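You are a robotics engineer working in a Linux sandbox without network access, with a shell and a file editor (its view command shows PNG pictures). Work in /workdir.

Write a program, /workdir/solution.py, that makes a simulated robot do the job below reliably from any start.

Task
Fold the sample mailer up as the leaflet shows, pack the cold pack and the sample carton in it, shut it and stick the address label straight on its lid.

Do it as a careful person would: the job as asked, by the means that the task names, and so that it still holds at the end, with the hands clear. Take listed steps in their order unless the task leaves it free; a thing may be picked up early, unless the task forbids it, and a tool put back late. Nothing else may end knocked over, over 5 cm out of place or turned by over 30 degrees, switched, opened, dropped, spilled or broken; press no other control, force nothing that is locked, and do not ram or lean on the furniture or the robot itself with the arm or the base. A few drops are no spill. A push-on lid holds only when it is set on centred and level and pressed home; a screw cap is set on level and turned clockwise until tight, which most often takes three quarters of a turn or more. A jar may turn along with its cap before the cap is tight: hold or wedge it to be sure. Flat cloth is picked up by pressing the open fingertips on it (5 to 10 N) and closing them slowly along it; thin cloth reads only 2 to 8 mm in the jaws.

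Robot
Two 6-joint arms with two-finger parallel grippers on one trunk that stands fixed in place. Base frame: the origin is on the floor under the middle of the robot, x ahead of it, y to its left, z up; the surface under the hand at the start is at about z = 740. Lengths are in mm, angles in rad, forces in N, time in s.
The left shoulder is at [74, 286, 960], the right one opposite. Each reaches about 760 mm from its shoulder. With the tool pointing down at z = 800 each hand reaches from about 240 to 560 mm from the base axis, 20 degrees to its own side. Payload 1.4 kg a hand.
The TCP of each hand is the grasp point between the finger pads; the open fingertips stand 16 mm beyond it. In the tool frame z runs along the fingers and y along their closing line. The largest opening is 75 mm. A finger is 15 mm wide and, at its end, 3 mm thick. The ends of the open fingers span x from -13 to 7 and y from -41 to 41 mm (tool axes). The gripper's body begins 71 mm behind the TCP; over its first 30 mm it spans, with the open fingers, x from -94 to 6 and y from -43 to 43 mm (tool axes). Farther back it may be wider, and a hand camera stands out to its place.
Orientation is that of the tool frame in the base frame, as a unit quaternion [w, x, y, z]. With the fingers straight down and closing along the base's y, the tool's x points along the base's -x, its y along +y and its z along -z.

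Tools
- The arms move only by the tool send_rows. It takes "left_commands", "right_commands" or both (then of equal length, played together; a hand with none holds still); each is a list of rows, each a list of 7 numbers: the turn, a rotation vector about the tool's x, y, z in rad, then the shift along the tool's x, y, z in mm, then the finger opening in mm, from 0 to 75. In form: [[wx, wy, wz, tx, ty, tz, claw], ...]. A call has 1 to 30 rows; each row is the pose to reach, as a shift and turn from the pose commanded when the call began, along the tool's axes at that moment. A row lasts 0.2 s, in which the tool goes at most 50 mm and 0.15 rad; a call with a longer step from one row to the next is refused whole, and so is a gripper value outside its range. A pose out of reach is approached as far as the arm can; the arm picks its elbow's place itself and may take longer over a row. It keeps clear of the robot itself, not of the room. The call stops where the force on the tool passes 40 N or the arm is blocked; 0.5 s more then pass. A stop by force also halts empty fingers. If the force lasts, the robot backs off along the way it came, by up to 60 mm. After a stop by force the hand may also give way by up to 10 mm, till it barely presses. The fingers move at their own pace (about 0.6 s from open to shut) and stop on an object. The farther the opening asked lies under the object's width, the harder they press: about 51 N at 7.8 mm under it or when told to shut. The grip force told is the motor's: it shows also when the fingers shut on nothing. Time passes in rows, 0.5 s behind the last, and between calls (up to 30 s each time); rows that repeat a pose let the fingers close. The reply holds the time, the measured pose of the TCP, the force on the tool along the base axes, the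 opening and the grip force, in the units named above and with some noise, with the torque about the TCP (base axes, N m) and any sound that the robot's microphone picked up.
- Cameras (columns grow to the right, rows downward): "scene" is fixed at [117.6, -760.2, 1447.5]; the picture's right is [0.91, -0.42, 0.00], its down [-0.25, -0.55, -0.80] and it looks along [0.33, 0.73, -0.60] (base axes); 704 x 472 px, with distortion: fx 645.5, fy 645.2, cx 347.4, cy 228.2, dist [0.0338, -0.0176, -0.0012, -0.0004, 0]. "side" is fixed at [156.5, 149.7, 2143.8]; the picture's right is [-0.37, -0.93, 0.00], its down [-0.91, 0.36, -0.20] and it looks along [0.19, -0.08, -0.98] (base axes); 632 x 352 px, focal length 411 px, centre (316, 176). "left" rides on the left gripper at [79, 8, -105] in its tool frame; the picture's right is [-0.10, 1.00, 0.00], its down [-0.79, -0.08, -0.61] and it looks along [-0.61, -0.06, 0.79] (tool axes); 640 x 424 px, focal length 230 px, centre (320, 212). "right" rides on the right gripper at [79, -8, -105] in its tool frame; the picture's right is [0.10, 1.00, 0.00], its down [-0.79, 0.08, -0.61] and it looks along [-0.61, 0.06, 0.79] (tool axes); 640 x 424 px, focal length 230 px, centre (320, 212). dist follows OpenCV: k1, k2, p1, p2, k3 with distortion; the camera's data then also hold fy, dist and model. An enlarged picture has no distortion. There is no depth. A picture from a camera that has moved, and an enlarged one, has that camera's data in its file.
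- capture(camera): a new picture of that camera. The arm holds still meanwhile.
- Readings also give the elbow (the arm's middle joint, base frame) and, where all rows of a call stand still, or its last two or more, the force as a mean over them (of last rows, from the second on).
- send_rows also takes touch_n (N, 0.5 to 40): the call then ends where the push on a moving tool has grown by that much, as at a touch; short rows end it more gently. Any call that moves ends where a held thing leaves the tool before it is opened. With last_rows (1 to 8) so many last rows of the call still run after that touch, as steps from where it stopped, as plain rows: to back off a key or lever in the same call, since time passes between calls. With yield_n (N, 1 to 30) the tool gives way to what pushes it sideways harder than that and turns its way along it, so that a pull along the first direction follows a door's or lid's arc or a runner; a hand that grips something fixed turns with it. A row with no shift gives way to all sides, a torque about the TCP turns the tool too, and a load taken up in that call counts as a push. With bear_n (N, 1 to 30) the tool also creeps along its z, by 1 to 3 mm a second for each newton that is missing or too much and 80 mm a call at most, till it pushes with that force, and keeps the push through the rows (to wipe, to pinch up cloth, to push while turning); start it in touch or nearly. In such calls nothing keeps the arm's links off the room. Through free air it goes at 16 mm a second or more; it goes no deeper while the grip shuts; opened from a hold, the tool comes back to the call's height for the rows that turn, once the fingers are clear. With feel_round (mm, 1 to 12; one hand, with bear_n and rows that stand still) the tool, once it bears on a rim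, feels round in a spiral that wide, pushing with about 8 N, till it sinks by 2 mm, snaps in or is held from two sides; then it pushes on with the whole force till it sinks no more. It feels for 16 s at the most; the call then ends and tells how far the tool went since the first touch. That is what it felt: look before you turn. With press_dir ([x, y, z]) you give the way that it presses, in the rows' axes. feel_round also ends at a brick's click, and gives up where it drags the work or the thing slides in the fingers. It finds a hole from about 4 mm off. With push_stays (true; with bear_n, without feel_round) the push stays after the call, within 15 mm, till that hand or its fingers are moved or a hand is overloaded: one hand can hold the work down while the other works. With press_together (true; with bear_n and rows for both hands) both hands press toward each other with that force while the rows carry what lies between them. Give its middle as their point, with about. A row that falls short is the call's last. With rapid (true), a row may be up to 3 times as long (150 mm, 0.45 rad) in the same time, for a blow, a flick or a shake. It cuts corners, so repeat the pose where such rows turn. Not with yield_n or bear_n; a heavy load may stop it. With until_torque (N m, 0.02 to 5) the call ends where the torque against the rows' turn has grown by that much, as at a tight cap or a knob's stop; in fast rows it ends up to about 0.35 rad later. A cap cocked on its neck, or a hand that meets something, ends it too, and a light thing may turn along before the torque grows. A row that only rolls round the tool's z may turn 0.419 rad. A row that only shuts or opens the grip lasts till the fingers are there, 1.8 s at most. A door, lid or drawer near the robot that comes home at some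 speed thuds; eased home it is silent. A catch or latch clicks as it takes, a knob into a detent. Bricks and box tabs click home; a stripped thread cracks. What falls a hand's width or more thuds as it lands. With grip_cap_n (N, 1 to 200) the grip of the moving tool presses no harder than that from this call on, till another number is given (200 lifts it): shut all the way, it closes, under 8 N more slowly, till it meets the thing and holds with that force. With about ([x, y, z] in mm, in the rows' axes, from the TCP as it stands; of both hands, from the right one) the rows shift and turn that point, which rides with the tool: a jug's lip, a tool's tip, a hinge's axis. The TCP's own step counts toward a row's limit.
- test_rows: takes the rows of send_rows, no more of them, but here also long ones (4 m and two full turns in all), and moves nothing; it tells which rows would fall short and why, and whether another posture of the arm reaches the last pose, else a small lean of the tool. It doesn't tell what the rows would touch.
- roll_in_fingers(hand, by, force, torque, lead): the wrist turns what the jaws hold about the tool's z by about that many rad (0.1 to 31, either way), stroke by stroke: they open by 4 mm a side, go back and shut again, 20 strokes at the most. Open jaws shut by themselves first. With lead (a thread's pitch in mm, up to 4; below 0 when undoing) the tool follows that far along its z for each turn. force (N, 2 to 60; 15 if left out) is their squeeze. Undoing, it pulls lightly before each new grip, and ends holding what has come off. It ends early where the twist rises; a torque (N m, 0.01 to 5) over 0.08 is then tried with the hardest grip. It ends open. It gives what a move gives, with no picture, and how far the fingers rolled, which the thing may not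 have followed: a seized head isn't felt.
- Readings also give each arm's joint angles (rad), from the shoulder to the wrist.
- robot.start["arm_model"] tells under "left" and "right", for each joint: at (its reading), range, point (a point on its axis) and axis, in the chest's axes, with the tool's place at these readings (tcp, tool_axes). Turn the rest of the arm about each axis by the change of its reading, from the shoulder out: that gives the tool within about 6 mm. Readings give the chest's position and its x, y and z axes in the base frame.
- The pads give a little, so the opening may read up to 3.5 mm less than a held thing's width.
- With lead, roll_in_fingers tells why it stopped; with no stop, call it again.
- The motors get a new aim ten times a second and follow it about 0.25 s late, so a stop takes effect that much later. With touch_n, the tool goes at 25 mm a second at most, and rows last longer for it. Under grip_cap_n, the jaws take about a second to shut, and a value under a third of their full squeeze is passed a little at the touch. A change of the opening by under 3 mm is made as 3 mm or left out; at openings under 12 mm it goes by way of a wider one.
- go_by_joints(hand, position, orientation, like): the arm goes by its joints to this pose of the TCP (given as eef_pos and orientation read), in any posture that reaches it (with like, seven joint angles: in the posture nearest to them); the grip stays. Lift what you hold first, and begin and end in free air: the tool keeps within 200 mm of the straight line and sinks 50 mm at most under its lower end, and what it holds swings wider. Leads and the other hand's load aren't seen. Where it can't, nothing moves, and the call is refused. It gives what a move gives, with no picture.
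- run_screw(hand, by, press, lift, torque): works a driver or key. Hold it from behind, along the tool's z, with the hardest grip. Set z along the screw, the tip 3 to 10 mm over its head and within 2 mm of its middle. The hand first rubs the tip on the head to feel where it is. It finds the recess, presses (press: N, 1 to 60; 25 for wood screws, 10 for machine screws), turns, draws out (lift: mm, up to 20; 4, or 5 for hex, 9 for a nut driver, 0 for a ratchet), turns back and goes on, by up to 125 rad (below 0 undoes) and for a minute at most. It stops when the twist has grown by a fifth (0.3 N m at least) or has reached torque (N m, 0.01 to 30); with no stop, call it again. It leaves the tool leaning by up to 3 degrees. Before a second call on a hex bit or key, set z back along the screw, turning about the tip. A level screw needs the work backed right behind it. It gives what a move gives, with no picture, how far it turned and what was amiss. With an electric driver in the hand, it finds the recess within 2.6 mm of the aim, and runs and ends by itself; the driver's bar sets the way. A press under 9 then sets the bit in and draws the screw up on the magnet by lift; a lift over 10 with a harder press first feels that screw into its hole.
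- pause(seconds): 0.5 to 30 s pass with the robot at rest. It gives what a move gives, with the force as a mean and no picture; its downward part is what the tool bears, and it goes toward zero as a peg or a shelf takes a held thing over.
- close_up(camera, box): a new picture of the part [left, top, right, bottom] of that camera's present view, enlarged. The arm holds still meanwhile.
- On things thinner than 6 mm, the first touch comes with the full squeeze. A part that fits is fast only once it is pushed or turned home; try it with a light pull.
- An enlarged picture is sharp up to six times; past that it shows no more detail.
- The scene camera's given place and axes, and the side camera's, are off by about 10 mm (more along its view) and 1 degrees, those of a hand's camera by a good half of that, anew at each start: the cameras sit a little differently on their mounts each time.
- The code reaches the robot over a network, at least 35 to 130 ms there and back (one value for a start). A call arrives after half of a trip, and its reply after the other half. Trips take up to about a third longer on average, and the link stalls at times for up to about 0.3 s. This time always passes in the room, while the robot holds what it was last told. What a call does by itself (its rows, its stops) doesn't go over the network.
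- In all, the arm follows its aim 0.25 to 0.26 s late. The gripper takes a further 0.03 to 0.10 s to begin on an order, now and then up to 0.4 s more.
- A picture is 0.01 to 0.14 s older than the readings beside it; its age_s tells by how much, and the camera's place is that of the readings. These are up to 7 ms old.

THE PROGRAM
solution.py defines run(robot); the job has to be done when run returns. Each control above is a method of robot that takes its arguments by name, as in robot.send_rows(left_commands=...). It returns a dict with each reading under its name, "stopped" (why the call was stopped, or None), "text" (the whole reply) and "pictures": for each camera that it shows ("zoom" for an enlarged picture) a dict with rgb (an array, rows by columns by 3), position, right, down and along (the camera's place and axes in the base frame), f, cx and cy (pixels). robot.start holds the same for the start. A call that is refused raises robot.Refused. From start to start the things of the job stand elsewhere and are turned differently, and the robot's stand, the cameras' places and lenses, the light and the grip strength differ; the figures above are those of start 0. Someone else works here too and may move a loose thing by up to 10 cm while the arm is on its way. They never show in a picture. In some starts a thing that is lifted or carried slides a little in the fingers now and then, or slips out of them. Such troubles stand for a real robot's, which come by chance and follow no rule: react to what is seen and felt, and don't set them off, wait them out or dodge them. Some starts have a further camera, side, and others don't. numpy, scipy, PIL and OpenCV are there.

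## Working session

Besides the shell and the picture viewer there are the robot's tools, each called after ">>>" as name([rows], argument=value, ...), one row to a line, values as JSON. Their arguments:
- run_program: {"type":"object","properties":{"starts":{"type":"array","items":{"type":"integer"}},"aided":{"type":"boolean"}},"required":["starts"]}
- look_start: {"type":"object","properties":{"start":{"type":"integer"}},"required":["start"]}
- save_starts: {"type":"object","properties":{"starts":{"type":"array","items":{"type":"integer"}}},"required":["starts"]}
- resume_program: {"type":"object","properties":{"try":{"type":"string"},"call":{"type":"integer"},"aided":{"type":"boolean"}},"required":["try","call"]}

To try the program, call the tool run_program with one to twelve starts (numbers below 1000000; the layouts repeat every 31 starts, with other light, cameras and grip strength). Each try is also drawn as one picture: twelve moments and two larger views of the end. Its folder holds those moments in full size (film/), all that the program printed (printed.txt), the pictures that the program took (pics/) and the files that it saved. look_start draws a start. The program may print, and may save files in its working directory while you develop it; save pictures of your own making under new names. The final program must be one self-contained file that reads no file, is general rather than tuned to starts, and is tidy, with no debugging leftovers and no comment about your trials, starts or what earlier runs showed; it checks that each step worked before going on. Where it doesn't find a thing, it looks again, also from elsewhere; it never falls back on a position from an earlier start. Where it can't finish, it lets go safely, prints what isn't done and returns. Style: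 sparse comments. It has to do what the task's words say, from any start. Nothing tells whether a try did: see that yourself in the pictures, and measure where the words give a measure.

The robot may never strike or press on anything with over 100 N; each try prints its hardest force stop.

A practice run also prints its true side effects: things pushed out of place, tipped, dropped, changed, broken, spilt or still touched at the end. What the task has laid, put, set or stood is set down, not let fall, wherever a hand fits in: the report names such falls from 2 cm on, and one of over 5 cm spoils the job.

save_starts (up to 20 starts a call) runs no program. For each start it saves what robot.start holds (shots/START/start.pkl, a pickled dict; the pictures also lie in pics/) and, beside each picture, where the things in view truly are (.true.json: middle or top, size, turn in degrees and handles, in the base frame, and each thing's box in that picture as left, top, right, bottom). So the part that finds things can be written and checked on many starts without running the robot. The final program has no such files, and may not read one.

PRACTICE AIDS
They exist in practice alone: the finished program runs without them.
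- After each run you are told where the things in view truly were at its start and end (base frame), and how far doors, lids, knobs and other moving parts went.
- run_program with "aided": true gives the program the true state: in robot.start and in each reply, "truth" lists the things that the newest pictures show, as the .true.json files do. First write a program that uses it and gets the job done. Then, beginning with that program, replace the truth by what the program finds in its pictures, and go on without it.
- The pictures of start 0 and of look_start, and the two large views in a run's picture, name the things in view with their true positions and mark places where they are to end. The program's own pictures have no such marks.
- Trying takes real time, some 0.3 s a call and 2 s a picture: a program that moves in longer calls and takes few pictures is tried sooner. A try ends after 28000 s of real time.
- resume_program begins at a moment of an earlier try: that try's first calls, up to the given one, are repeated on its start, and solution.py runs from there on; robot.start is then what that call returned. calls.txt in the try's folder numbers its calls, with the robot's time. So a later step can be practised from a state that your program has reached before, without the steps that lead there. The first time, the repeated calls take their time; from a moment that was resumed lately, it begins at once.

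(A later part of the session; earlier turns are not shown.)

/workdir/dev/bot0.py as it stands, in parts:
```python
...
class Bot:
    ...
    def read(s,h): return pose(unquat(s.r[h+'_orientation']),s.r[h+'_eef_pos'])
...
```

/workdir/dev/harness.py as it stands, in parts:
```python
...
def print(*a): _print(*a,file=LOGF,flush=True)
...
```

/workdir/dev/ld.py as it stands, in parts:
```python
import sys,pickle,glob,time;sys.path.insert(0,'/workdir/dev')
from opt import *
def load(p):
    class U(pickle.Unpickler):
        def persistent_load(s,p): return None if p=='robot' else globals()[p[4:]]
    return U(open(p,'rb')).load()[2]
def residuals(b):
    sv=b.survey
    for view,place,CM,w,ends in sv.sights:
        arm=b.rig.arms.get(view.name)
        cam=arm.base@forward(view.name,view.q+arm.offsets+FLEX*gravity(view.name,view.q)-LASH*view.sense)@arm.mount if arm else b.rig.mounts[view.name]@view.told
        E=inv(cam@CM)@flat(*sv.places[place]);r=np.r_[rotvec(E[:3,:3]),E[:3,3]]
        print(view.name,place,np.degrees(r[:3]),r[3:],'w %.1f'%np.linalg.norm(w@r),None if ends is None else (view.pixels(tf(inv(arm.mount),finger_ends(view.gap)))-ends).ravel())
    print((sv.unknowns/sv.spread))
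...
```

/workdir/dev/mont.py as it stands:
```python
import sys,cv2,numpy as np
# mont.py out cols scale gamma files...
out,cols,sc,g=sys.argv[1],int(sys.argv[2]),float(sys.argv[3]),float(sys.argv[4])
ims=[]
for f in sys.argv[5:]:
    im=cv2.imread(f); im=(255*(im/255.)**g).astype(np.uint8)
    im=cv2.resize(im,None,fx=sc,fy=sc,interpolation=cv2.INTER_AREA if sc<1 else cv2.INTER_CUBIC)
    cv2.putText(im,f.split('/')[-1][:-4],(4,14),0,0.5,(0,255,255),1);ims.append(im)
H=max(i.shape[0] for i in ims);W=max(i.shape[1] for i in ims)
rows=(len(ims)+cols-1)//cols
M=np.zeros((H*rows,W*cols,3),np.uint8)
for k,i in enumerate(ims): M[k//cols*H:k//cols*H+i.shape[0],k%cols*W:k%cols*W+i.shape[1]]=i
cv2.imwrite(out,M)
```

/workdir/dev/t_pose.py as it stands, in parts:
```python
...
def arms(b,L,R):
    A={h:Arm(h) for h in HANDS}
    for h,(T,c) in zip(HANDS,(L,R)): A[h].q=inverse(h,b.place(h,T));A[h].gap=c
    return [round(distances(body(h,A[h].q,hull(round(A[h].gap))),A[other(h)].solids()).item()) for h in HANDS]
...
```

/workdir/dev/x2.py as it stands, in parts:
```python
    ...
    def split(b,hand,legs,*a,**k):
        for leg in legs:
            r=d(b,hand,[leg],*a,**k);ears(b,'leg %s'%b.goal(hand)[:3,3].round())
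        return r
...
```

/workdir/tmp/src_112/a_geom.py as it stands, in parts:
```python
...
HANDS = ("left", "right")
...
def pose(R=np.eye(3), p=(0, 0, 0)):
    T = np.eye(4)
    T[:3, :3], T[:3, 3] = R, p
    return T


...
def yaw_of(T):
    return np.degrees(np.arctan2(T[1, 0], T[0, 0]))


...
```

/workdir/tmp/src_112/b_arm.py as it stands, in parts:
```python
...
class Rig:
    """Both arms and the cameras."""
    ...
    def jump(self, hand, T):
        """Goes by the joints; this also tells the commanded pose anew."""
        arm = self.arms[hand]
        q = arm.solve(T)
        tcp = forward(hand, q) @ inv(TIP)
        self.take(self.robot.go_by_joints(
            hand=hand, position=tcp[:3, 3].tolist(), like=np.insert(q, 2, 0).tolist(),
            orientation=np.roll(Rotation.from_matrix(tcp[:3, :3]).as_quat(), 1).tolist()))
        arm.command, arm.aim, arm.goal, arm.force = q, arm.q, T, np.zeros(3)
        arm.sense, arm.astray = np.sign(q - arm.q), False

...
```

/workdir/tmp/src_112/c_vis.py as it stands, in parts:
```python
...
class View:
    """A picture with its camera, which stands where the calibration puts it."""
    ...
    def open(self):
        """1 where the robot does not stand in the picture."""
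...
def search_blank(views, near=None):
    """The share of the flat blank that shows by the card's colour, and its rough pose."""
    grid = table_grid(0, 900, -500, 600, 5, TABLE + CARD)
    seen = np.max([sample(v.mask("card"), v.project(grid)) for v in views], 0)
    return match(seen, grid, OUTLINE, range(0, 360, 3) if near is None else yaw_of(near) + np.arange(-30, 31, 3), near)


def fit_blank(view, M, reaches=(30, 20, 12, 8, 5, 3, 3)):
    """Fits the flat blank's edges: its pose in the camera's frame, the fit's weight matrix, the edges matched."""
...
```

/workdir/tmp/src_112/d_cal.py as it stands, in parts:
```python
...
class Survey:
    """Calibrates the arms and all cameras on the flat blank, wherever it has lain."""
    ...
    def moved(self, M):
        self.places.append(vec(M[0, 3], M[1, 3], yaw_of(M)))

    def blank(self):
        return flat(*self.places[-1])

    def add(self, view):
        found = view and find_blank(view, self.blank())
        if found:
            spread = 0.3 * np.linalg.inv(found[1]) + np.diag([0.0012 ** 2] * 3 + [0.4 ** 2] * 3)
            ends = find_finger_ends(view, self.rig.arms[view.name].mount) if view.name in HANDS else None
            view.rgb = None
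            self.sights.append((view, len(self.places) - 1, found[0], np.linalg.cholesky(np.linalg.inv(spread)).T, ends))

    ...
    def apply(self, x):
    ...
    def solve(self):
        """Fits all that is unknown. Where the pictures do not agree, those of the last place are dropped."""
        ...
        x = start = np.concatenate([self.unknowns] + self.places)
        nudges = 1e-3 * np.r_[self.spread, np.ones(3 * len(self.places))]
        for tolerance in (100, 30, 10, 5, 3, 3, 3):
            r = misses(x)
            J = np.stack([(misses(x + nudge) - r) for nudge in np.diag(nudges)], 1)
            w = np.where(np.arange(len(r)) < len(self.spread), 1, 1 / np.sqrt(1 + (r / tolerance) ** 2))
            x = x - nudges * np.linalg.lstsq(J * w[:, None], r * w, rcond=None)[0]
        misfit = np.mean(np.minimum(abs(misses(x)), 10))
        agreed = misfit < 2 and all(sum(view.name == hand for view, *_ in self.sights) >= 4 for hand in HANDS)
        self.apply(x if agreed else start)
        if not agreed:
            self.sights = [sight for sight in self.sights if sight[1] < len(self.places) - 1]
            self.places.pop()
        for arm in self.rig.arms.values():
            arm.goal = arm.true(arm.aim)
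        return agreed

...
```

View /workdir/tmp/m1.png

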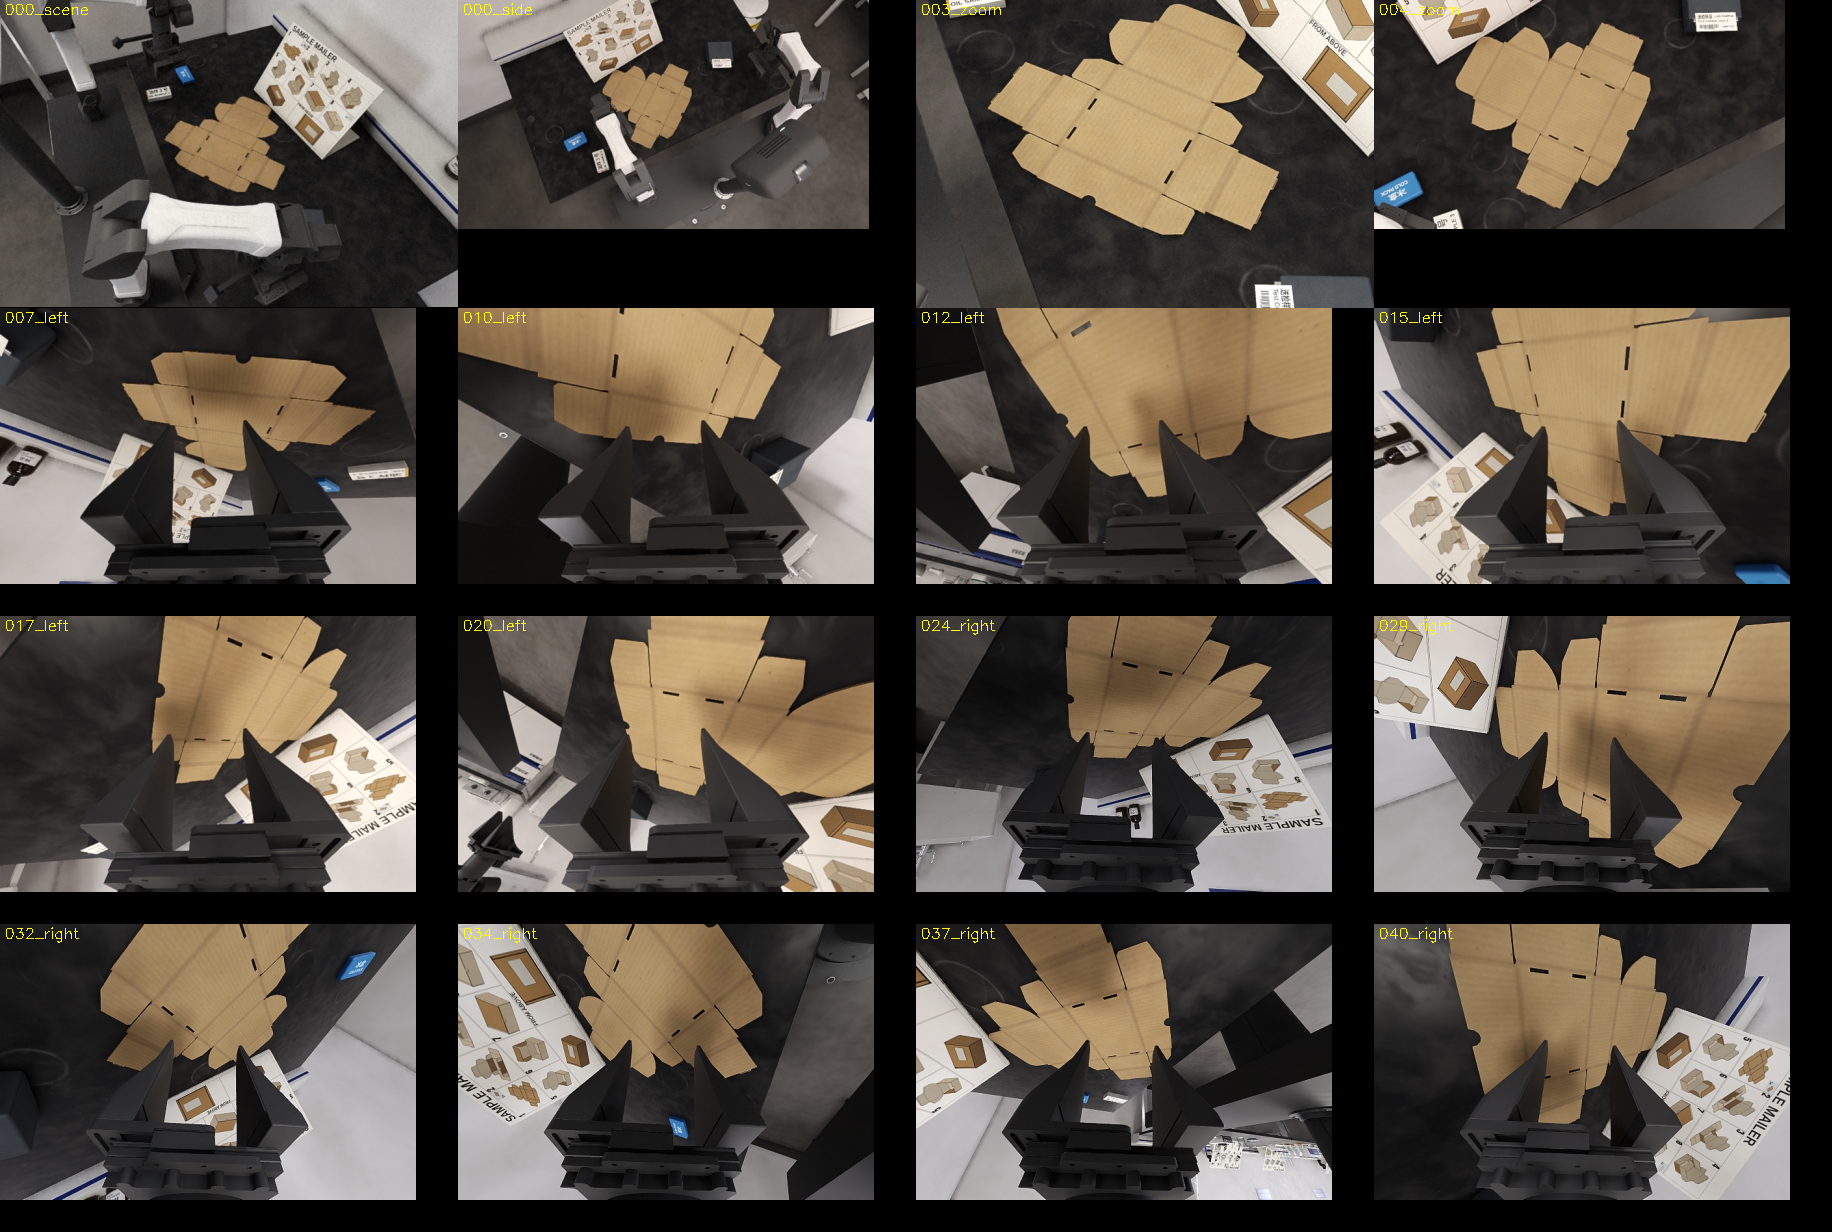

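```bash
cd /workdir; cat dev/opt.py | head -20; cat > dev/t_cal.py <<'E'
import sys,json,glob,pickle;sys.path.insert(0,'/workdir/dev')
from opt import *
np.set_printoptions(precision=1,suppress=True,linewidth=200)
run,st=sys.argv[1],sys.argv[2]; lo,hi=int(sys.argv[3]),int(sys.argv[4])
class R: start=pickle.load(open(f'shots/{st}/start.pkl','rb'))
rig=Rig(R)
def pic(f):
    p=json.load(open(f));p['rgb']=cv2.imread(f[:-4]+'png')[:,:,::-1].copy();return p
M=search_blank(rig.lenses.values());print(M[0],M[1][:2,3],yaw_of(M[1]));M=M[1]
sv=Survey(rig);sv.moved(M)
for f in sorted(glob.glob(f'runs/{run}/pics/*.json')):
    n,name=f.split('/')[-1][:-5].split('_');n=int(n)
    if not lo<=n<=hi: continue
    p=pic(f)
    if name=='zoom': name=min(rig.mounts,key=lambda k:np.linalg.norm(rig.lenses[k].told[:3,3]-p['position']))
    v=View(p,name,rig)
    if name in HANDS:
        a=rig.arms[name];a.sense=np.sign(v.q-a.q);a.q=v.q;a.gap=60;v=View(p,name,rig)
    S=search_blank([v],sv.blank())
    fits=[fit_blank(v,S[1]),fit_blank(v,sv.blank(),(12,8,5,3,3))]
    k=len(sv.sights);sv.add(v)
    print(n,name,'search %.2f'%S[0],S[1][:2,3],'%.0f'%yaw_of(S[1]),[x[2] for x in fits],len(sv.sights)>k,[( (v.pose@x[0])[:3,3],round(yaw_of(v.pose@x[0]),1),round(np.degrees(np.arccos((v.pose@x[0])[2,2])),1)) for x in fits][np.argmax([x[2] for x in fits])])
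import ld
keep=list(sv.sights)
src=open('/workdir/src/d_cal.py').read().replace("agreed = misfit <","print('misfit',misfit);self.x=x;agreed = misfit <")
g=dict(globals());exec(src,g);sv.__class__=g['Survey']
print(sv.solve());sv.sights=keep;sv.apply(sv.x)
class B: survey=sv;rig=rig
ld.residuals(B)
E
python dev/t_cal.py 112_start117 117 3 43
```

```text
import glob,itertools,numpy as np
exec(''.join(open(f).read() for f in sorted(glob.glob('/workdir/src/?_*.py'))))
np.set_printoptions(precision=1,suppress=True,linewidth=200)
BALL=np.vstack([np.eye(3),-np.eye(3),[(a,b,c) for a in(-1,1) for b in(-1,1) for c in(-1,1)]]);BALL=BALL/np.linalg.norm(BALL,axis=1)[:,None]
PLACES=((380,0),(405,0),(380,80),(405,80))
def cloud(h,q,claw,depth=45):
    H=hull(claw);pts=links(h,q)[1]
    return np.vstack([tf(forward(h,q),H[H[:,2]<-depth])]+[p+38*BALL for p in(pts[3],pts[4],.7*pts[3]+.3*pts[2])])
def poly_dist(Q,poly):
    A=poly;B=np.roll(poly,-1,0);d=B-A;t=np.clip(((Q[:,None]-A)*d).sum(-1)/(d*d).sum(-1),0,1)
    dist=np.linalg.norm(Q[:,None]-A-t[...,None]*d,axis=-1).min(1)
    cr=((A[:,1]>Q[:,None,1])!=(B[:,1]>Q[:,None,1]))&(Q[:,None,0]<d[:,0]*(Q[:,None,1]-A[:,1])/(d[:,1]+1e-12)+A[:,0])
    return np.where(cr.sum(1)%2,0,dist)
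def dense(gap):
    P=[(x,s*(gap/2+t),-d) for d in range(0,88,6) for s in(-1,1) for t in(0,3+.2*d) for x in np.linspace(7,-13-.75*max(0,d-25),2+d//12)]
    P+=[(x,y,z) for x in np.linspace(-94,6,11) for y in np.linspace(-48,48,9) for z in(-87,-102,-117) if z==-87 or abs(y)==48 or x in(-94,6)]
    H=hull(gap);return np.vstack([P,H[H[:,2]<-118],H[-8:]])
def panels(T,angles,gap=0,skip=(),depth=25):
    H=dense(gap);P=tf(T,H[H[:,2]<-depth]);out={}
    for p in PANELS:
0.7918059229850769 [420.  10.] -57.00000000000003
3 scene search 0.97 [420.  55.] -51 [335, 19] True (array([420.9,  57.9, 733.4]), np.float64(-51.3), np.float64(0.3))
4 side search 0.96 [435.  65.] -51 [359, 0] True (array([429.9,  66.4, 752.4]), np.float64(-52.1), np.float64(1.4))
7 left search 0.84 [430.  30.] -57 [313, 315] True (array([421.1,  31.9, 746.4]), np.float64(-57.3), np.float64(0.3))
10 left search 0.56 [455. -20.] -45 [28, 0] False (array([440.1, -20.1, 711.4]), np.float64(-42.1), np.float64(14.4))
12 left search 0.62 [435.  15.] -69 [29, 0] False (array([411.2,  14.6, 720.5]), np.float64(-63.0), np.float64(11.9))
15 left search 0.78 [455.  30.] -57 [62, 43] False (array([458. ,  39.2, 717.8]), np.float64(-60.9), np.float64(8.0))
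17 left search 0.81 [435.  40.] -57 [224, 135] True (array([421.4,  43.9, 745.7]), np.float64(-57.6), np.float64(0.5))
20 left search 0.72 [430.  50.] -60 [208, 0] True (array([431.4,  57.4, 754.6]), np.float64(-57.5), np.float64(5.4))
24 right search 0.88 [440.  60.] -57 [296, 26] True (array([436.6,  56.6, 739.1]), np.float64(-55.2), np.float64(1.6))
29 right search 0.72 [435.  65.] -57 [186, 0] True (array([434.5,  58.5, 738.3]), np.float64(-55.7), np.float64(0.7))
32 right search 0.71 [420.  55.] -57 [257, 28] True (array([430.7,  58.1, 731.6]), np.float64(-55.3), np.float64(2.7))
34 right search 0.76 [440.  55.] -54 [245, 0] True (array([433.4,  51.2, 739.7]), np.float64(-55.3), np.float64(1.1))
37 right search 0.78 [445.  30.] -54 [299, 152] True (array([439.7,  47.9, 730.2]), np.float64(-55.2), np.float64(2.9))
40 right search 0.73 [425.  65.] -54 [198, 0] True (array([429.2,  60.1, 735.7]), np.float64(-55.1), np.float64(2.8))
42 scene search 0.97 [420.  55.] -51 [334, 34] True (array([420.9,  57.9, 733.4]), np.float64(-51.3), np.float64(0.3))
43 side search 0.96 [435.  65.] -51 [360, 0] True (array([429.9,  66.4, 752.5]), np.float64(-52.1), np.float64(1.4))
misfit 0.9348321652054192
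False
scene 0 [-0.  0.  0.] [ 0. -0.  0.] w 0.1 None
side 0 [ 0.  -0.1  0. ] [ 0.   0.  -0.2] w 0.4 None
left 0 [-0. -0. -0.] [-0.   0.1  0.1] w 0.7 None
left 0 [ 0.1 -0.   0. ] [-0.4 -0.1 -0. ] w 1.4 None
left 0 [-0. -0. -0.] [ 0.4 -0.  -0.1] w 1.2 None
right 0 [ 0.1 -0.1  0.2] [-0.7 -0.  -0.3] w 4.2 [-10.    0.  -12.8   3.6]
right 0 [ 0.2  0.5 -0. ] [0.2 0.1 0.2] w 6.0 None
right 0 [-0.2 -0.1  0.1] [-0.  -0.1  2.3] w 5.8 None
right 0 [-0.1 -0.1 -0.2] [ 0.4 -0.1 -0.1] w 3.2 None
right 0 [ 0.1  0.2 -0.1] [-0.8 -0.3 -0.5] w 3.3 None
right 0 [ 0.1 -0.  -0. ] [ 0.5  0.2 -0.1] w 1.7 None
scene 0 [-0. -0. -0.] [-0.  0. -0.] w 0.1 None
side 0 [ 0. -0.  0.] [ 0.   0.  -0.2] w 0.3 None
[-0.7  0.1 -0.   2.2  0.7  4.   0.6 -0.2 -1.9  0.4  0.5  4.4 -0.9 -1.5  0.3  1.1 -0.5 -0.2 -0.3  0.2 -1.   0.4 -1.2 -2.8 -1.5  0.6 -1.   0.   0.5  0.  -0.  -3.  -0.1 -1.   0.2 -1.4  0.1  0.2 -0.4
  0.3 -0.5 -0.1  1.2  0.7 -1.4 -0.5  1.8  0.9]
```

View /workdir/runs/112_start118/film.png

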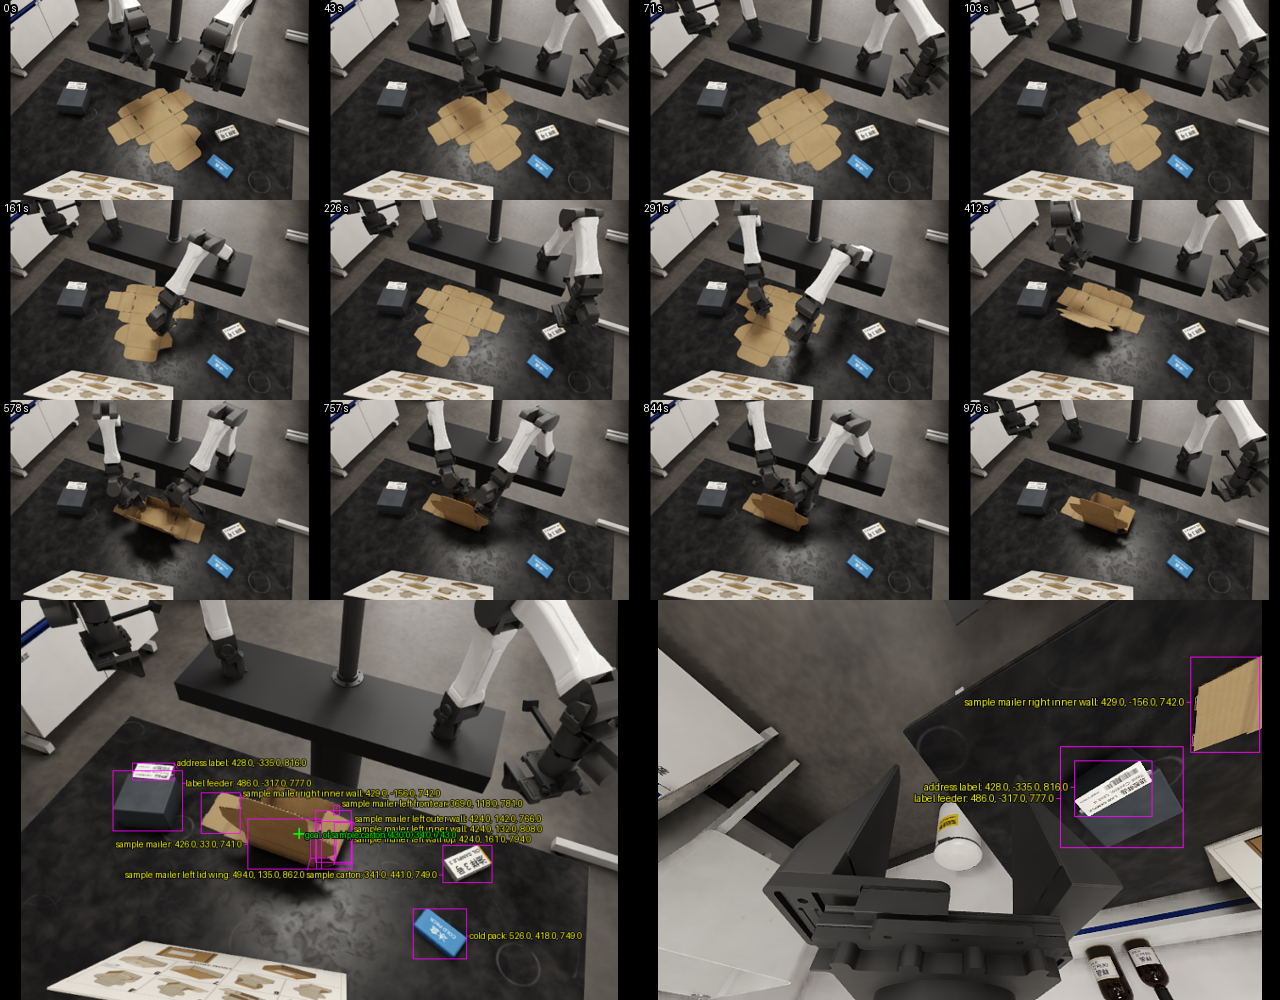

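View /workdir/runs/112_start112/film.png

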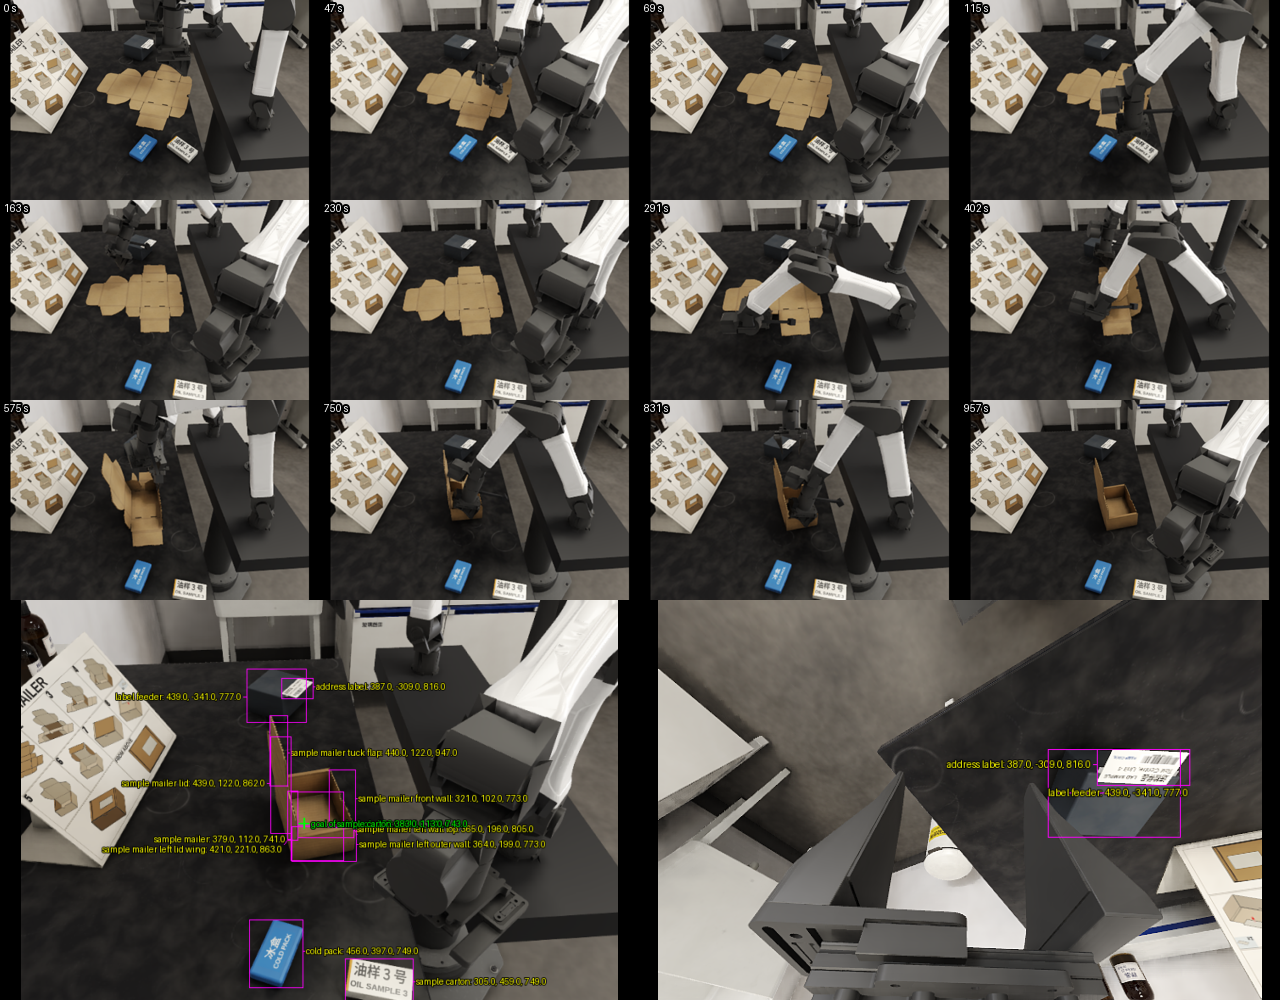

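```bash
cd /workdir; sed -n 120,260p src/h_setup.py; cat src/g_bench.py
```

```text
    for size in (1, 1, 0.5, 0.5):
        steps = size * np.vstack([np.eye(3), -np.eye(3)]) * (15, 20, 6)
        tops = [best([(score, M)] + [(rate(P), P) for P in (flat(*(*M[:2, 3], yaw_of(M)) + step) for step in steps)])
                for score, M in tops]
    return best(tops)


def choose_sites(b):
    """Finds the best place for each stage of the job."""
    b.stages = Rehearsal([raise_walls, fold_ears, roll_sides, reach_inside, fold_flaps, shut_lid]).stages

    def rate(k, before, M):
        return rate_site(b.room, b.stages[k][0], slid(b.stages[k][1], before, M), M) - apart(before, M)[0] / 1500

    b.sites = 2 * [best_site(lambda M: min(rate(0, M, M), rate(1, M, M)) + 0.2 * np.clip(rate(2, M, M), 0, 1))[1]]
    for k in range(2, len(b.stages)):
        here = b.sites[-1]
        b.sites.append(best([(rate(k, here, here) + 0.1, here), best_site(lambda M: rate(k, here, M))])[1])
    note_swept(b)


GRIP = tool((3, 0, -6), 0, 29)


def grasp(T, solids):
    """How easy the better grasp of a thing at T is, and the thing's pose turned to suit it."""
    turned = [T @ pose(rz(flip)) for flip in (0, 180)]
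    return best((ease("left", [P @ GRIP, raised(P @ GRIP, 60)], solids, hull(75, 24)), P) for P in turned)


def free_spot(b, name):
    """The best move of a thing, in a straight line over the table, to where it is out of the way and easy to grasp."""
    T, block = b.things[name], b.room.blocks[name]
    rim = np.pad(edge_points([rectangle(-1, 1, -1, 1) * block.half], 10)[0], ((0, 0), (0, 1)))
    others = [beside for key, beside in b.room.blocks.items() if key != name]
    blank, options = mailer_points(b.M, b.angles), []
    for x in range(280, 640, 20):
        for y in np.arange(max(520, *(b.things[good][1, 3] for good in GOODS)), 180, -20):
            move = shift(x - T[0, 3], y - T[1, 3], 0)
            way = [Block(between(block.place, move @ block.place, s), block.half, 0) for s in np.linspace(0.2, 1, 9)]
            rims = np.array([tf(step.place, rim) for step in way])
            passing = min(*(beside.beside(rims).min() for beside in others), *(step.beside(blank).min() for step in way))
            room = min(beside.beside(rims[-1]).min() for beside in others)
            if b.room.inland(rims[-1, :, :2]).min() > 15:
                easy, clear = grasp(move @ T, b.room.solids(name))[0], way[-1].beside(b.swept).min()
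                options.append((200 * min(0.6, easy) + 6 * min(passing, 15) + 2 * min(room, 40) + 5 * min(clear, 30)
                                - np.linalg.norm(move[:3, 3]) / 8, move))
    return best(options)[1]


def slide(b, name, move):
    """Slides a thing over the table with the fingertips on its top."""
    top = b.things[name][:3, 3] + THINGS[name][3] * UP
    poses = [reaching("left", top + s * move[:3, 3], 0) for s in np.linspace(0, 1, 5)]
    push = (0.35 * unit(move[:3, 3]) - UP) * (12 if name == "cold pack" else 6)
    b.travel("left", raised(poses[0], 45), 0)
    b.rig.follow("left", [to(raised(poses[0], 10), 15, hold=2)], free=True)
    b.rig.follow("left", [to(poses[0], 4), to(force=push * UP, hold=1), *[to(P, 8, push) for P in poses[1:]],
                          to(force=-2 * UP), to(), to(raised(poses[-1], 40), 15)])
    note(b, name, move @ b.things[name])
    find(b, name)


def well_placed(b, name):
    return b.room.blocks[name].beside(b.swept).min() > 14 and grasp(b.things[name], b.room.solids(name))[0] > 0.25


def clear_goods(b):
    """Slides the goods out of the way of the folding, and to where the hand can take them."""
    for name in 3 * sorted(GOODS, key=lambda good: -b.things[good][1, 3]):
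        if not well_placed(b, name):
            move = free_spot(b, name)
            if np.linalg.norm(move[:3, 3]) > 12:
                slide(b, name, move)


@insisting("the flat mailer was lost from sight")
def locate_blank(b, hand):
    above = overlook(b.solids(hand), hand, tf(b.M, (0, 30, 0)))
    b.travel(hand, park(hand) if above is None else above, 60)
    view = b.rig.look(hand)
    found = find_blank(view, b.M)
    b.M = levelled(view.pose @ found[0]) if found else search_blank(views_of_table(b))[1]
    return found is not None


def drag(b, hand, poses):
    """Draws the fingertip along the table, pulling as hard as that takes."""
    for A, B in zip(poses, poses[1:]):
        way = unit((B - A)[:3, 3])
        for _ in range(4):
            b.rig.follow(hand, [to(B, 9, b.pull * way - 2.5 * UP)])
            b.pull = np.clip(b.pull + 0.8 * b.rig.shortfall(hand) @ way, 0.5, 8)
            if (B - b.rig.tip(hand))[:3, 3] @ way < (2 if B is poses[-1] else 8):
                break


def push_blank(b):
    """Makes the first stroke of the best way to the site."""
    for seat, side, path in plan_strokes(b.room, b.M, b.sites[1]):
        hand, poses = stroke_poses(b.room, b.M, seat, side, path)
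        if hand:
            break
    else:
        raise Trouble("the flat mailer cannot be pushed into place")
    b.travel(other(hand), park(other(hand)))
    b.travel(hand, poses[0], 0)
    b.rig.follow(hand, [to(raised(poses[1], 14), 20), to(poses[1], 5)], free=True)
    b.M = b.M @ flat(*path[-1, :2], np.degrees(path[-1, 2]), 0)
    b.rig.follow(hand, [to(force=-3.5 * UP)])
    drag(b, hand, poses[1:])
    clear = shift(*8 * b.M[:3, :2] @ side) @ poses[-1]
    b.rig.follow(hand, [to(clear, 8), to(raised(clear, 60), 20)])
    locate_blank(b, hand)


def on_site(b, within):
    distance, turn = apart(b.M, b.sites[1])
    return distance < within and 160 * turn < within


def push_to_site(b):
    locate_blank(b, "left")
    for within in range(10, 40, 2):
        if not on_site(b, within):
            push_blank(b)
    b.sites[0] = b.M


@insisting("the flat mailer does not come into place", 4)
def place_blank(b):
    clear_goods(b)
    push_to_site(b)
    if not on_site(b, 45):
        return False
    note_swept(b)
    for name in GOODS:
        find(b, name)
    clear_goods(b)
    b.travel("left", park("left"))
    return calibrate(b, 2) and on_site(b, 50)


# ---------------------------------------------------------------- working on the mailer

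# N mm a degree that the creases take while they spring.
STIFF = {"front": 5.5, "back": 5.5, "lid": 4.7, "tuck": 4.4, "ear": 1.7, "outer": 3.5, "top": 3.5, "inner": 3.5, "wing": 3.2}
FINGER = np.array([(x, s * (3 + 0.2 * d), -d) for d in range(0, 50, 2) for s in (-1, 1) for x in (7, 0, -8 - 0.2 * d)], float)


def insisting(failure, tries=3):
    """Makes a step that tells whether it has worked be repeated until it has."""
    def wrap_step(step):
        @functools.wraps(step)
        def repeated(*args):
            for _ in range(tries):
                with contextlib.suppress(Miss):
                    if step(*args):
                        return
            raise Trouble(failure)
        return repeated
    return wrap_step


def other(hand):
    return HANDS[hand == "left"]


def hinged(y, angle):
    return about((0, y, 0), rx(angle))


def against(panel, angles, x, y, *attitude):
    """The pose in which the shut fingers touch the panel's outer face at this place."""
    T = tool(spot(panel, angles, x, y, 0), *attitude)
    F = frame(panel, angles)
    points, outline = tf(inv(F) @ T, FINGER), PANELS[panel][3].astype(np.float32)
    depth = max([z for x, y, z in points if cv2.pointPolygonTest(outline, (x, y), False) >= 0], default=0)
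    return shift(*(-depth * F[:3, 2])) @ T


class Bench:
    """Moves given in the mailer's frame for the left hand; the right hand makes their mirror image."""

    def __init__(self, robot):
        self.rig, self.room = Rig(robot), Room()
        self.M, self.angles = None, dict.fromkeys(CREASES, 0.0)
        self.survey, self.things = Survey(self.rig), {}
        self.stages, self.sites, self.swept, self.stage = None, None, None, 0
        self.watching, self.pull, self.fetching = set(), 2.0, False

    def moment(self, crease, angle):
        """What it takes to bend a crease this far from where it rests."""
        return STIFF[crease.split()[-1]] * max(0, min(angle - self.angles[crease], 0.443 * angle + 5))

    def bent(self, crease, angle):
        """Notes the set that a crease keeps after being bent this far."""
        self.angles[crease] = max(self.angles[crease], 0.557 * (angle - 9))

    def axes(self, hand):
        return self.M[:3, :3] * (SIDE[hand], 1, 1)

    def place(self, hand, T):
        return self.M @ for_hand(hand, T)

    def tip(self, hand):
        return for_hand(hand, inv(self.M) @ self.rig.tip(hand))

    def goal(self, hand):
        return for_hand(hand, inv(self.M) @ self.rig.arms[hand].goal)

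    def gap(self, hand):
        return self.rig.arms[hand].gap

    def pinches(self, hand):
        """Whether the shut fingers have card between them."""
        return self.rig.arms[hand].claw == 0 and 1 < self.gap(hand) < 12

    def do(self, hand, legs, free=False, braced=False, **options):
        """Follows legs; when braced, the other hand pushes back as it holds the mailer."""
        legs = [(None if T is None else self.place(hand, T), step, self.axes(hand) @ force, claw, hold)
                for T, step, force, claw, hold in legs]
        return self.rig.follow(hand, legs, free, other(hand) if braced else None, **options)

    def solids(self, hand, but=None):
        """All that this hand has to keep clear of."""
        return [TABLETOP] + self.room.solids(but) + mailer_solids(self.M, self.angles) + self.rig.arms[other(hand)].solids()

    def carry(self, hand, T, load=None, claw=None):
        """Takes the hand through free air to a pose given in the base frame; tells whether it has got there."""
        arm, idle, self.watching = self.rig.arms[hand], self.watching - {hand}, set()
        for watcher in idle:
            self.travel(watcher, park(watcher))
        if arm.astray:
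            with contextlib.suppress(self.rig.robot.Refused):
                self.rig.jump(hand, arm.goal)
        arm.trim, gap = np.zeros(6), round(max(arm.gap, claw or 0))
        way = plan_way(hand, arm.goal, T, self.solids(hand), gap, load)
        done = self.rig.follow(hand, [to(P, 0, claw=claw) for P in way] + [to()], free=True)
        if abs(arm.command - arm.q).max() > 0.07:
            arm.goal, arm.astray, done = arm.true(), True, False
        return done

    def travel(self, hand, T, claw=None):
        there = max(apart(T, self.rig.arms[hand].goal)) < 0.01 and claw in (None, self.rig.arms[hand].claw)
        if not (there or self.carry(hand, T, claw=claw) or self.carry(hand, T, claw=claw)):
            raise Trouble(f"the {hand} hand was stopped on its way")

    def held(self):
        return any(arm.force.any() or self.pinches(hand) for hand, arm in self.rig.arms.items())

    def lies_still(self):
        """Whether the cameras, as they now stand, show the mailer where it was."""
        M, _, share = fit_mailer(self.pictures(35), self.M, self.angles, ())
        distance, turn = apart(M, self.M)
        return share > 0.52 and distance < 5 and turn < 0.045

    def approach(self, hand, claw, start, *legs):
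        """Travels to a pose in the mailer's frame, makes sure that the mailer is still there, and goes on in free air."""
        for last in (False, True):
            if not self.held():
                fetch(self, 35)
            self.travel(hand, self.place(hand, start), claw)
            if last or self.held() or self.lies_still():
                break
            self.look([hand])
        if not self.do(hand, legs, free=True) or apart(self.tip(hand), self.goal(hand))[0] > 12:
            self.do(hand, [to(leg[0], 12) for leg in legs[-2::-1] if leg[0] is not None] + [to(start, 15)])
            self.look([hand])
            raise Miss(f"something is in the {hand} hand's way")

    def eased(self, hand):
        """Legs that take the push off."""
        return [to(force=self.axes(hand).T @ self.rig.arms[hand].force * 0.4), to()]

    def hold(self, hand, T, force):
        """Sets the shut fingers down at T and bears on it; where they slip off, they come down farther in."""
        self.lift_off(hand)
        for _ in range(3):
            with contextlib.suppress(Miss):
                self.approach(hand, 0, raised(T, 45), to(raised(T, 12), 20, hold=1))
                self.rig.settle(hand, 2)
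                borne = self.do(hand, [to(T, 4), to(force=-force / 2 * UP), to(force=-force * UP, hold=1)])
                sunk = T[2, 3] - self.tip(hand)[2, 3]
                if borne and sunk < 18:
                    return sunk
                self.do(hand, [to(self.tip(hand)), to(raised(self.tip(hand), sunk + 30), 12)])
                T = shift(2.5, 0, 0) @ T
        raise Trouble("the mailer could not be held down")

    def lift_off(self, hand, height=30):
        if self.rig.arms[hand].force.any():
            self.do(hand, self.eased(hand) + [to(raised(self.goal(hand), height), 12)])

    def let_go(self, hand, claw=30, distance=75):
        self.do(hand, self.eased(hand) + [to(claw=claw, hold=3), to(backed(self.goal(hand), distance), 12)], grip_cap_n=200)

    def sweep(self, hand, stages, step=5):
        """Follows stages of (pose, panel axes, push in those axes), adding what the push falls short."""
        extra = np.zeros(3)
        for stage in stages:
            self.do(hand, [to(T, step, R @ (push + extra)) for T, R, push in stage], braced=True)
            _, R, push = stage[-1]
            short = R.T @ self.axes(hand).T @ self.rig.shortfall(hand)
            extra = np.clip(extra + 0.8 * short, (-2, -2, -0.6 * push[2]), (2, 2, 2 + 0.6 * push[2]))

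    def next_stage(self):
        self.stage += 1

    def off_site(self, within):
        distance, turn = apart(self.M, self.sites[self.stage])
        return max(distance, 180 * turn) > within

    def shove(self, hand, press=12):
        """Takes the mailer to its site with the hand that grips it; tells whether the hand still has it."""
        site = self.sites[self.stage]
        for _ in range(2):
            if self.off_site(9) and self.pinches(hand):
                self.travel(other(hand), park(other(hand)))
                grip = pose(self.goal(hand)[:3, :3], self.tip(hand)[:3, 3])
                there = for_hand(hand, inv(self.M) @ site @ for_hand(hand, grip))
                self.do(hand, self.eased(hand) + [to(raised(grip, 5), 3), to(raised(there, 5), 7, hold=1)])
                self.M = site if self.pinches(hand) else between(self.M, site, 0.5)
                if self.pinches(hand):
                    self.rig.settle(hand, 2)
                    self.do(hand, [to(grip, 3, hold=1), to(force=-press * UP, hold=1)])
                    self.look([other(hand)])
        return self.pinches(hand)

    def move_on(self, hand, take, press=12):
        """Brings the mailer to the site of the next stage. Where it slips from the hand, it is taken anew."""
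        self.next_stage()
        for _ in range(3):
            if self.shove(hand, press):
                return self.do(hand, [to(force=-press * UP, hold=1)])
            self.let_go(hand, 38)
            self.look(HANDS, "front")
            take(self, hand)
        raise Trouble("the mailer slips from the fingers")

    def lookout(self, hand, headings=(15, 30, 0, 45)):
        """Takes the hand to where its camera sees the mailer from the side and above."""
        options = [(0.1, park(hand))]
        for k, heading in enumerate(headings):
            for back, height in ((105, 215), (140, 200), (70, 250), (200, 190)):
                T = self.place(hand, shift(0, 20, 0) @ pose(rz(heading)) @ tool((-back, 0, height), 0, 22))
                options.append((ease(hand, [T], self.solids(hand), hull(60)) - k / 30 - abs(back - 105) / 700, T))
        T, watching, self.watching = best(options)[1], self.watching, set()
        if apart(T, self.rig.arms[hand].goal)[0] > 30:
            self.carry(hand, T, claw=60)
        self.watching = watching | {hand}

    def pictures(self, room, loose=()):
        sprung = {**self.angles, "lid": 0} if "lid" in loose else self.angles
        shapes = [mailer_points(self.M, angles) for angles in (self.angles, sprung)]
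        points = np.vstack([np.vstack(shapes) + d for d in room * np.vstack([np.eye(3), -np.eye(3)[:2]])])
        return [view for view in (self.rig.zoom(name, points) for name in (*HANDS, *self.rig.mounts)) if view]

    def look(self, hands, *loose):
        """Finds the mailer's place and angles anew; the hands named are free to go and look.

        With no hand free, unclear pictures leave all as it was expected.
        """
        for far, headings in ((False, (15, 30, 0, 45)), (True, (15, 30, 0, 45)), (True, (60, 75, 45))):
            for hand in hands:
                self.lookout(hand, headings)
            M, angles, share = fit_mailer(self.pictures(130 if far else 35, loose), self.M, self.angles, loose, far)
            if share > 0.52:
                self.M, self.angles = M, angles
            if share > 0.52 or not hands:
                return
        raise Trouble("the mailer does not lie as expected")


class StandIn:
    """A rig that moves nothing, on which all goes well, and which notes the poses asked of it."""

    def __init__(self):
        self.arms, self.poses, self.heard = {hand: Arm(hand) for hand in HANDS}, [], ""
        for hand, arm in self.arms.items():
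            arm.goal = park(hand)

    def follow(self, hand, legs, *_, **__):
        arm = self.arms[hand]
        for T, _, force, claw, _ in legs:
            arm.goal, arm.claw = arm.goal if T is None else T, arm.claw if claw is None else claw
            arm.force, arm.gap, self.heard = force, max(arm.claw, CARD), "click"
            if not any(h == hand and max(apart(P, arm.goal) * vec(1, 100)) < 14 for h, P, _ in self.poses):
                self.poses.append((hand, arm.goal, round(arm.claw)))
        return True

    def tip(self, hand):
        return self.arms[hand].goal

    def shortfall(self, _):
        return np.zeros(3)

    def settle(self, *_):
        pass

    def wait(self, _):
        pass


class Rehearsal(Bench):
    """Goes through the folding without the robot, to learn the poses of each stage and the room that it takes."""

    def __init__(self, steps):
        self.rig, self.M, self.angles, self.stage = StandIn(), np.eye(4), dict.fromkeys(CREASES, 0.0), 0
        self.stages, self.fetching = [(self.rig.poses, mailer_points(self.M, self.angles))], False
        for step in steps:
            step(self)

    def next_stage(self):
        self.rig.poses = [(hand, arm.goal, round(arm.claw)) for hand, arm in self.rig.arms.items() if arm.force.any()]
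        self.stages.append((self.rig.poses, mailer_points(self.M, self.angles)))

    def off_site(self, _):
        return False

    def shove(self, *_):
        return True

    def lies_still(self):
        return True

    def travel(self, hand, T, claw=None):
        self.rig.follow(hand, [to(T, claw=claw)])

    def lookout(self, *_):
        pass

    def look(self, *_):
        pass
```

```bash
cd /workdir; tail -62 runs/112_start112/calls.txt | awk '{printf "%s:%s:%s ", $1,$2,$4}'; echo; ls runs/112_start112/pics/*.png | tail -28 | tr '\n' ' '; python dev/mont.py tmp/m1.png 4 0.7 1 $(ls runs/112_start112/pics/*.png | tail -12)
```

```text
433:871.8:send_rows 434:871.9:close_up 435:872.0:close_up 436:872.1:close_up 437:872.2:close_up 438:873.6:send_rows 439:874.6:send_rows 440:875.6:send_rows 441:877.8:send_rows 442:880.0:send_rows 443:882.6:send_rows 444:887.7:send_rows 445:887.8:close_up 446:887.9:close_up 447:888.0:close_up 448:888.1:close_up 449:891.7:close_up 450:891.8:close_up 451:891.9:close_up 452:892.0:close_up 453:899.3:send_rows 454:903.6:send_rows 455:903.7:capture 456:906.5:send_rows 457:907.5:send_rows 458:908.7:send_rows 459:909.7:send_rows 460:909.8:close_up 461:912.8:send_rows 462:912.8:capture 463:915.8:send_rows 464:916.8:send_rows 465:917.8:send_rows 466:918.8:send_rows 467:918.9:close_up 468:921.9:send_rows 469:922.0:capture 470:924.9:send_rows 471:926.0:send_rows 472:927.0:send_rows 473:928.1:send_rows 474:928.2:close_up 475:931.1:send_rows 476:931.2:capture 477:934.2:send_rows 478:935.2:send_rows 479:936.2:send_rows 480:937.3:send_rows 481:937.4:close_up 482:940.4:send_rows 483:940.5:capture 484:943.4:send_rows 485:944.4:send_rows 486:945.5:send_rows 487:946.5:send_rows 488:946.5:close_up 489:949.5:send_rows 490:949.6:capture 491:952.6:send_rows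 492:952.7:close_up 493:953.8:send_rows 494:956.9:send_rows 
runs/112_start112/pics/471_zoom.png runs/112_start112/pics/474_zoom.png runs/112_start112/pics/475_zoom.png runs/112_start112/pics/476_zoom.png runs/112_start112/pics/484_zoom.png runs/112_start112/pics/485_zoom.png runs/112_start112/pics/486_zoom.png runs/112_start112/pics/487_zoom.png runs/112_start112/pics/496_zoom.png runs/112_start112/pics/497_zoom.png runs/112_start112/pics/498_zoom.png runs/112_start112/pics/499_zoom.png runs/112_start112/pics/500_zoom.png runs/112_start112/pics/501_zoom.png runs/112_start112/pics/502_zoom.png runs/112_start112/pics/503_zoom.png runs/112_start112/pics/506_left.png runs/112_start112/pics/511_zoom.png runs/112_start112/pics/513_left.png runs/112_start112/pics/518_zoom.png runs/112_start112/pics/521_left.png runs/112_start112/pics/526_zoom.png runs/112_start112/pics/528_left.png runs/112_start112/pics/533_zoom.png runs/112_start112/pics/535_left.png runs/112_start112/pics/540_zoom.png runs/112_start112/pics/542_left.png runs/112_start112/pics/544_zoom.png 
```

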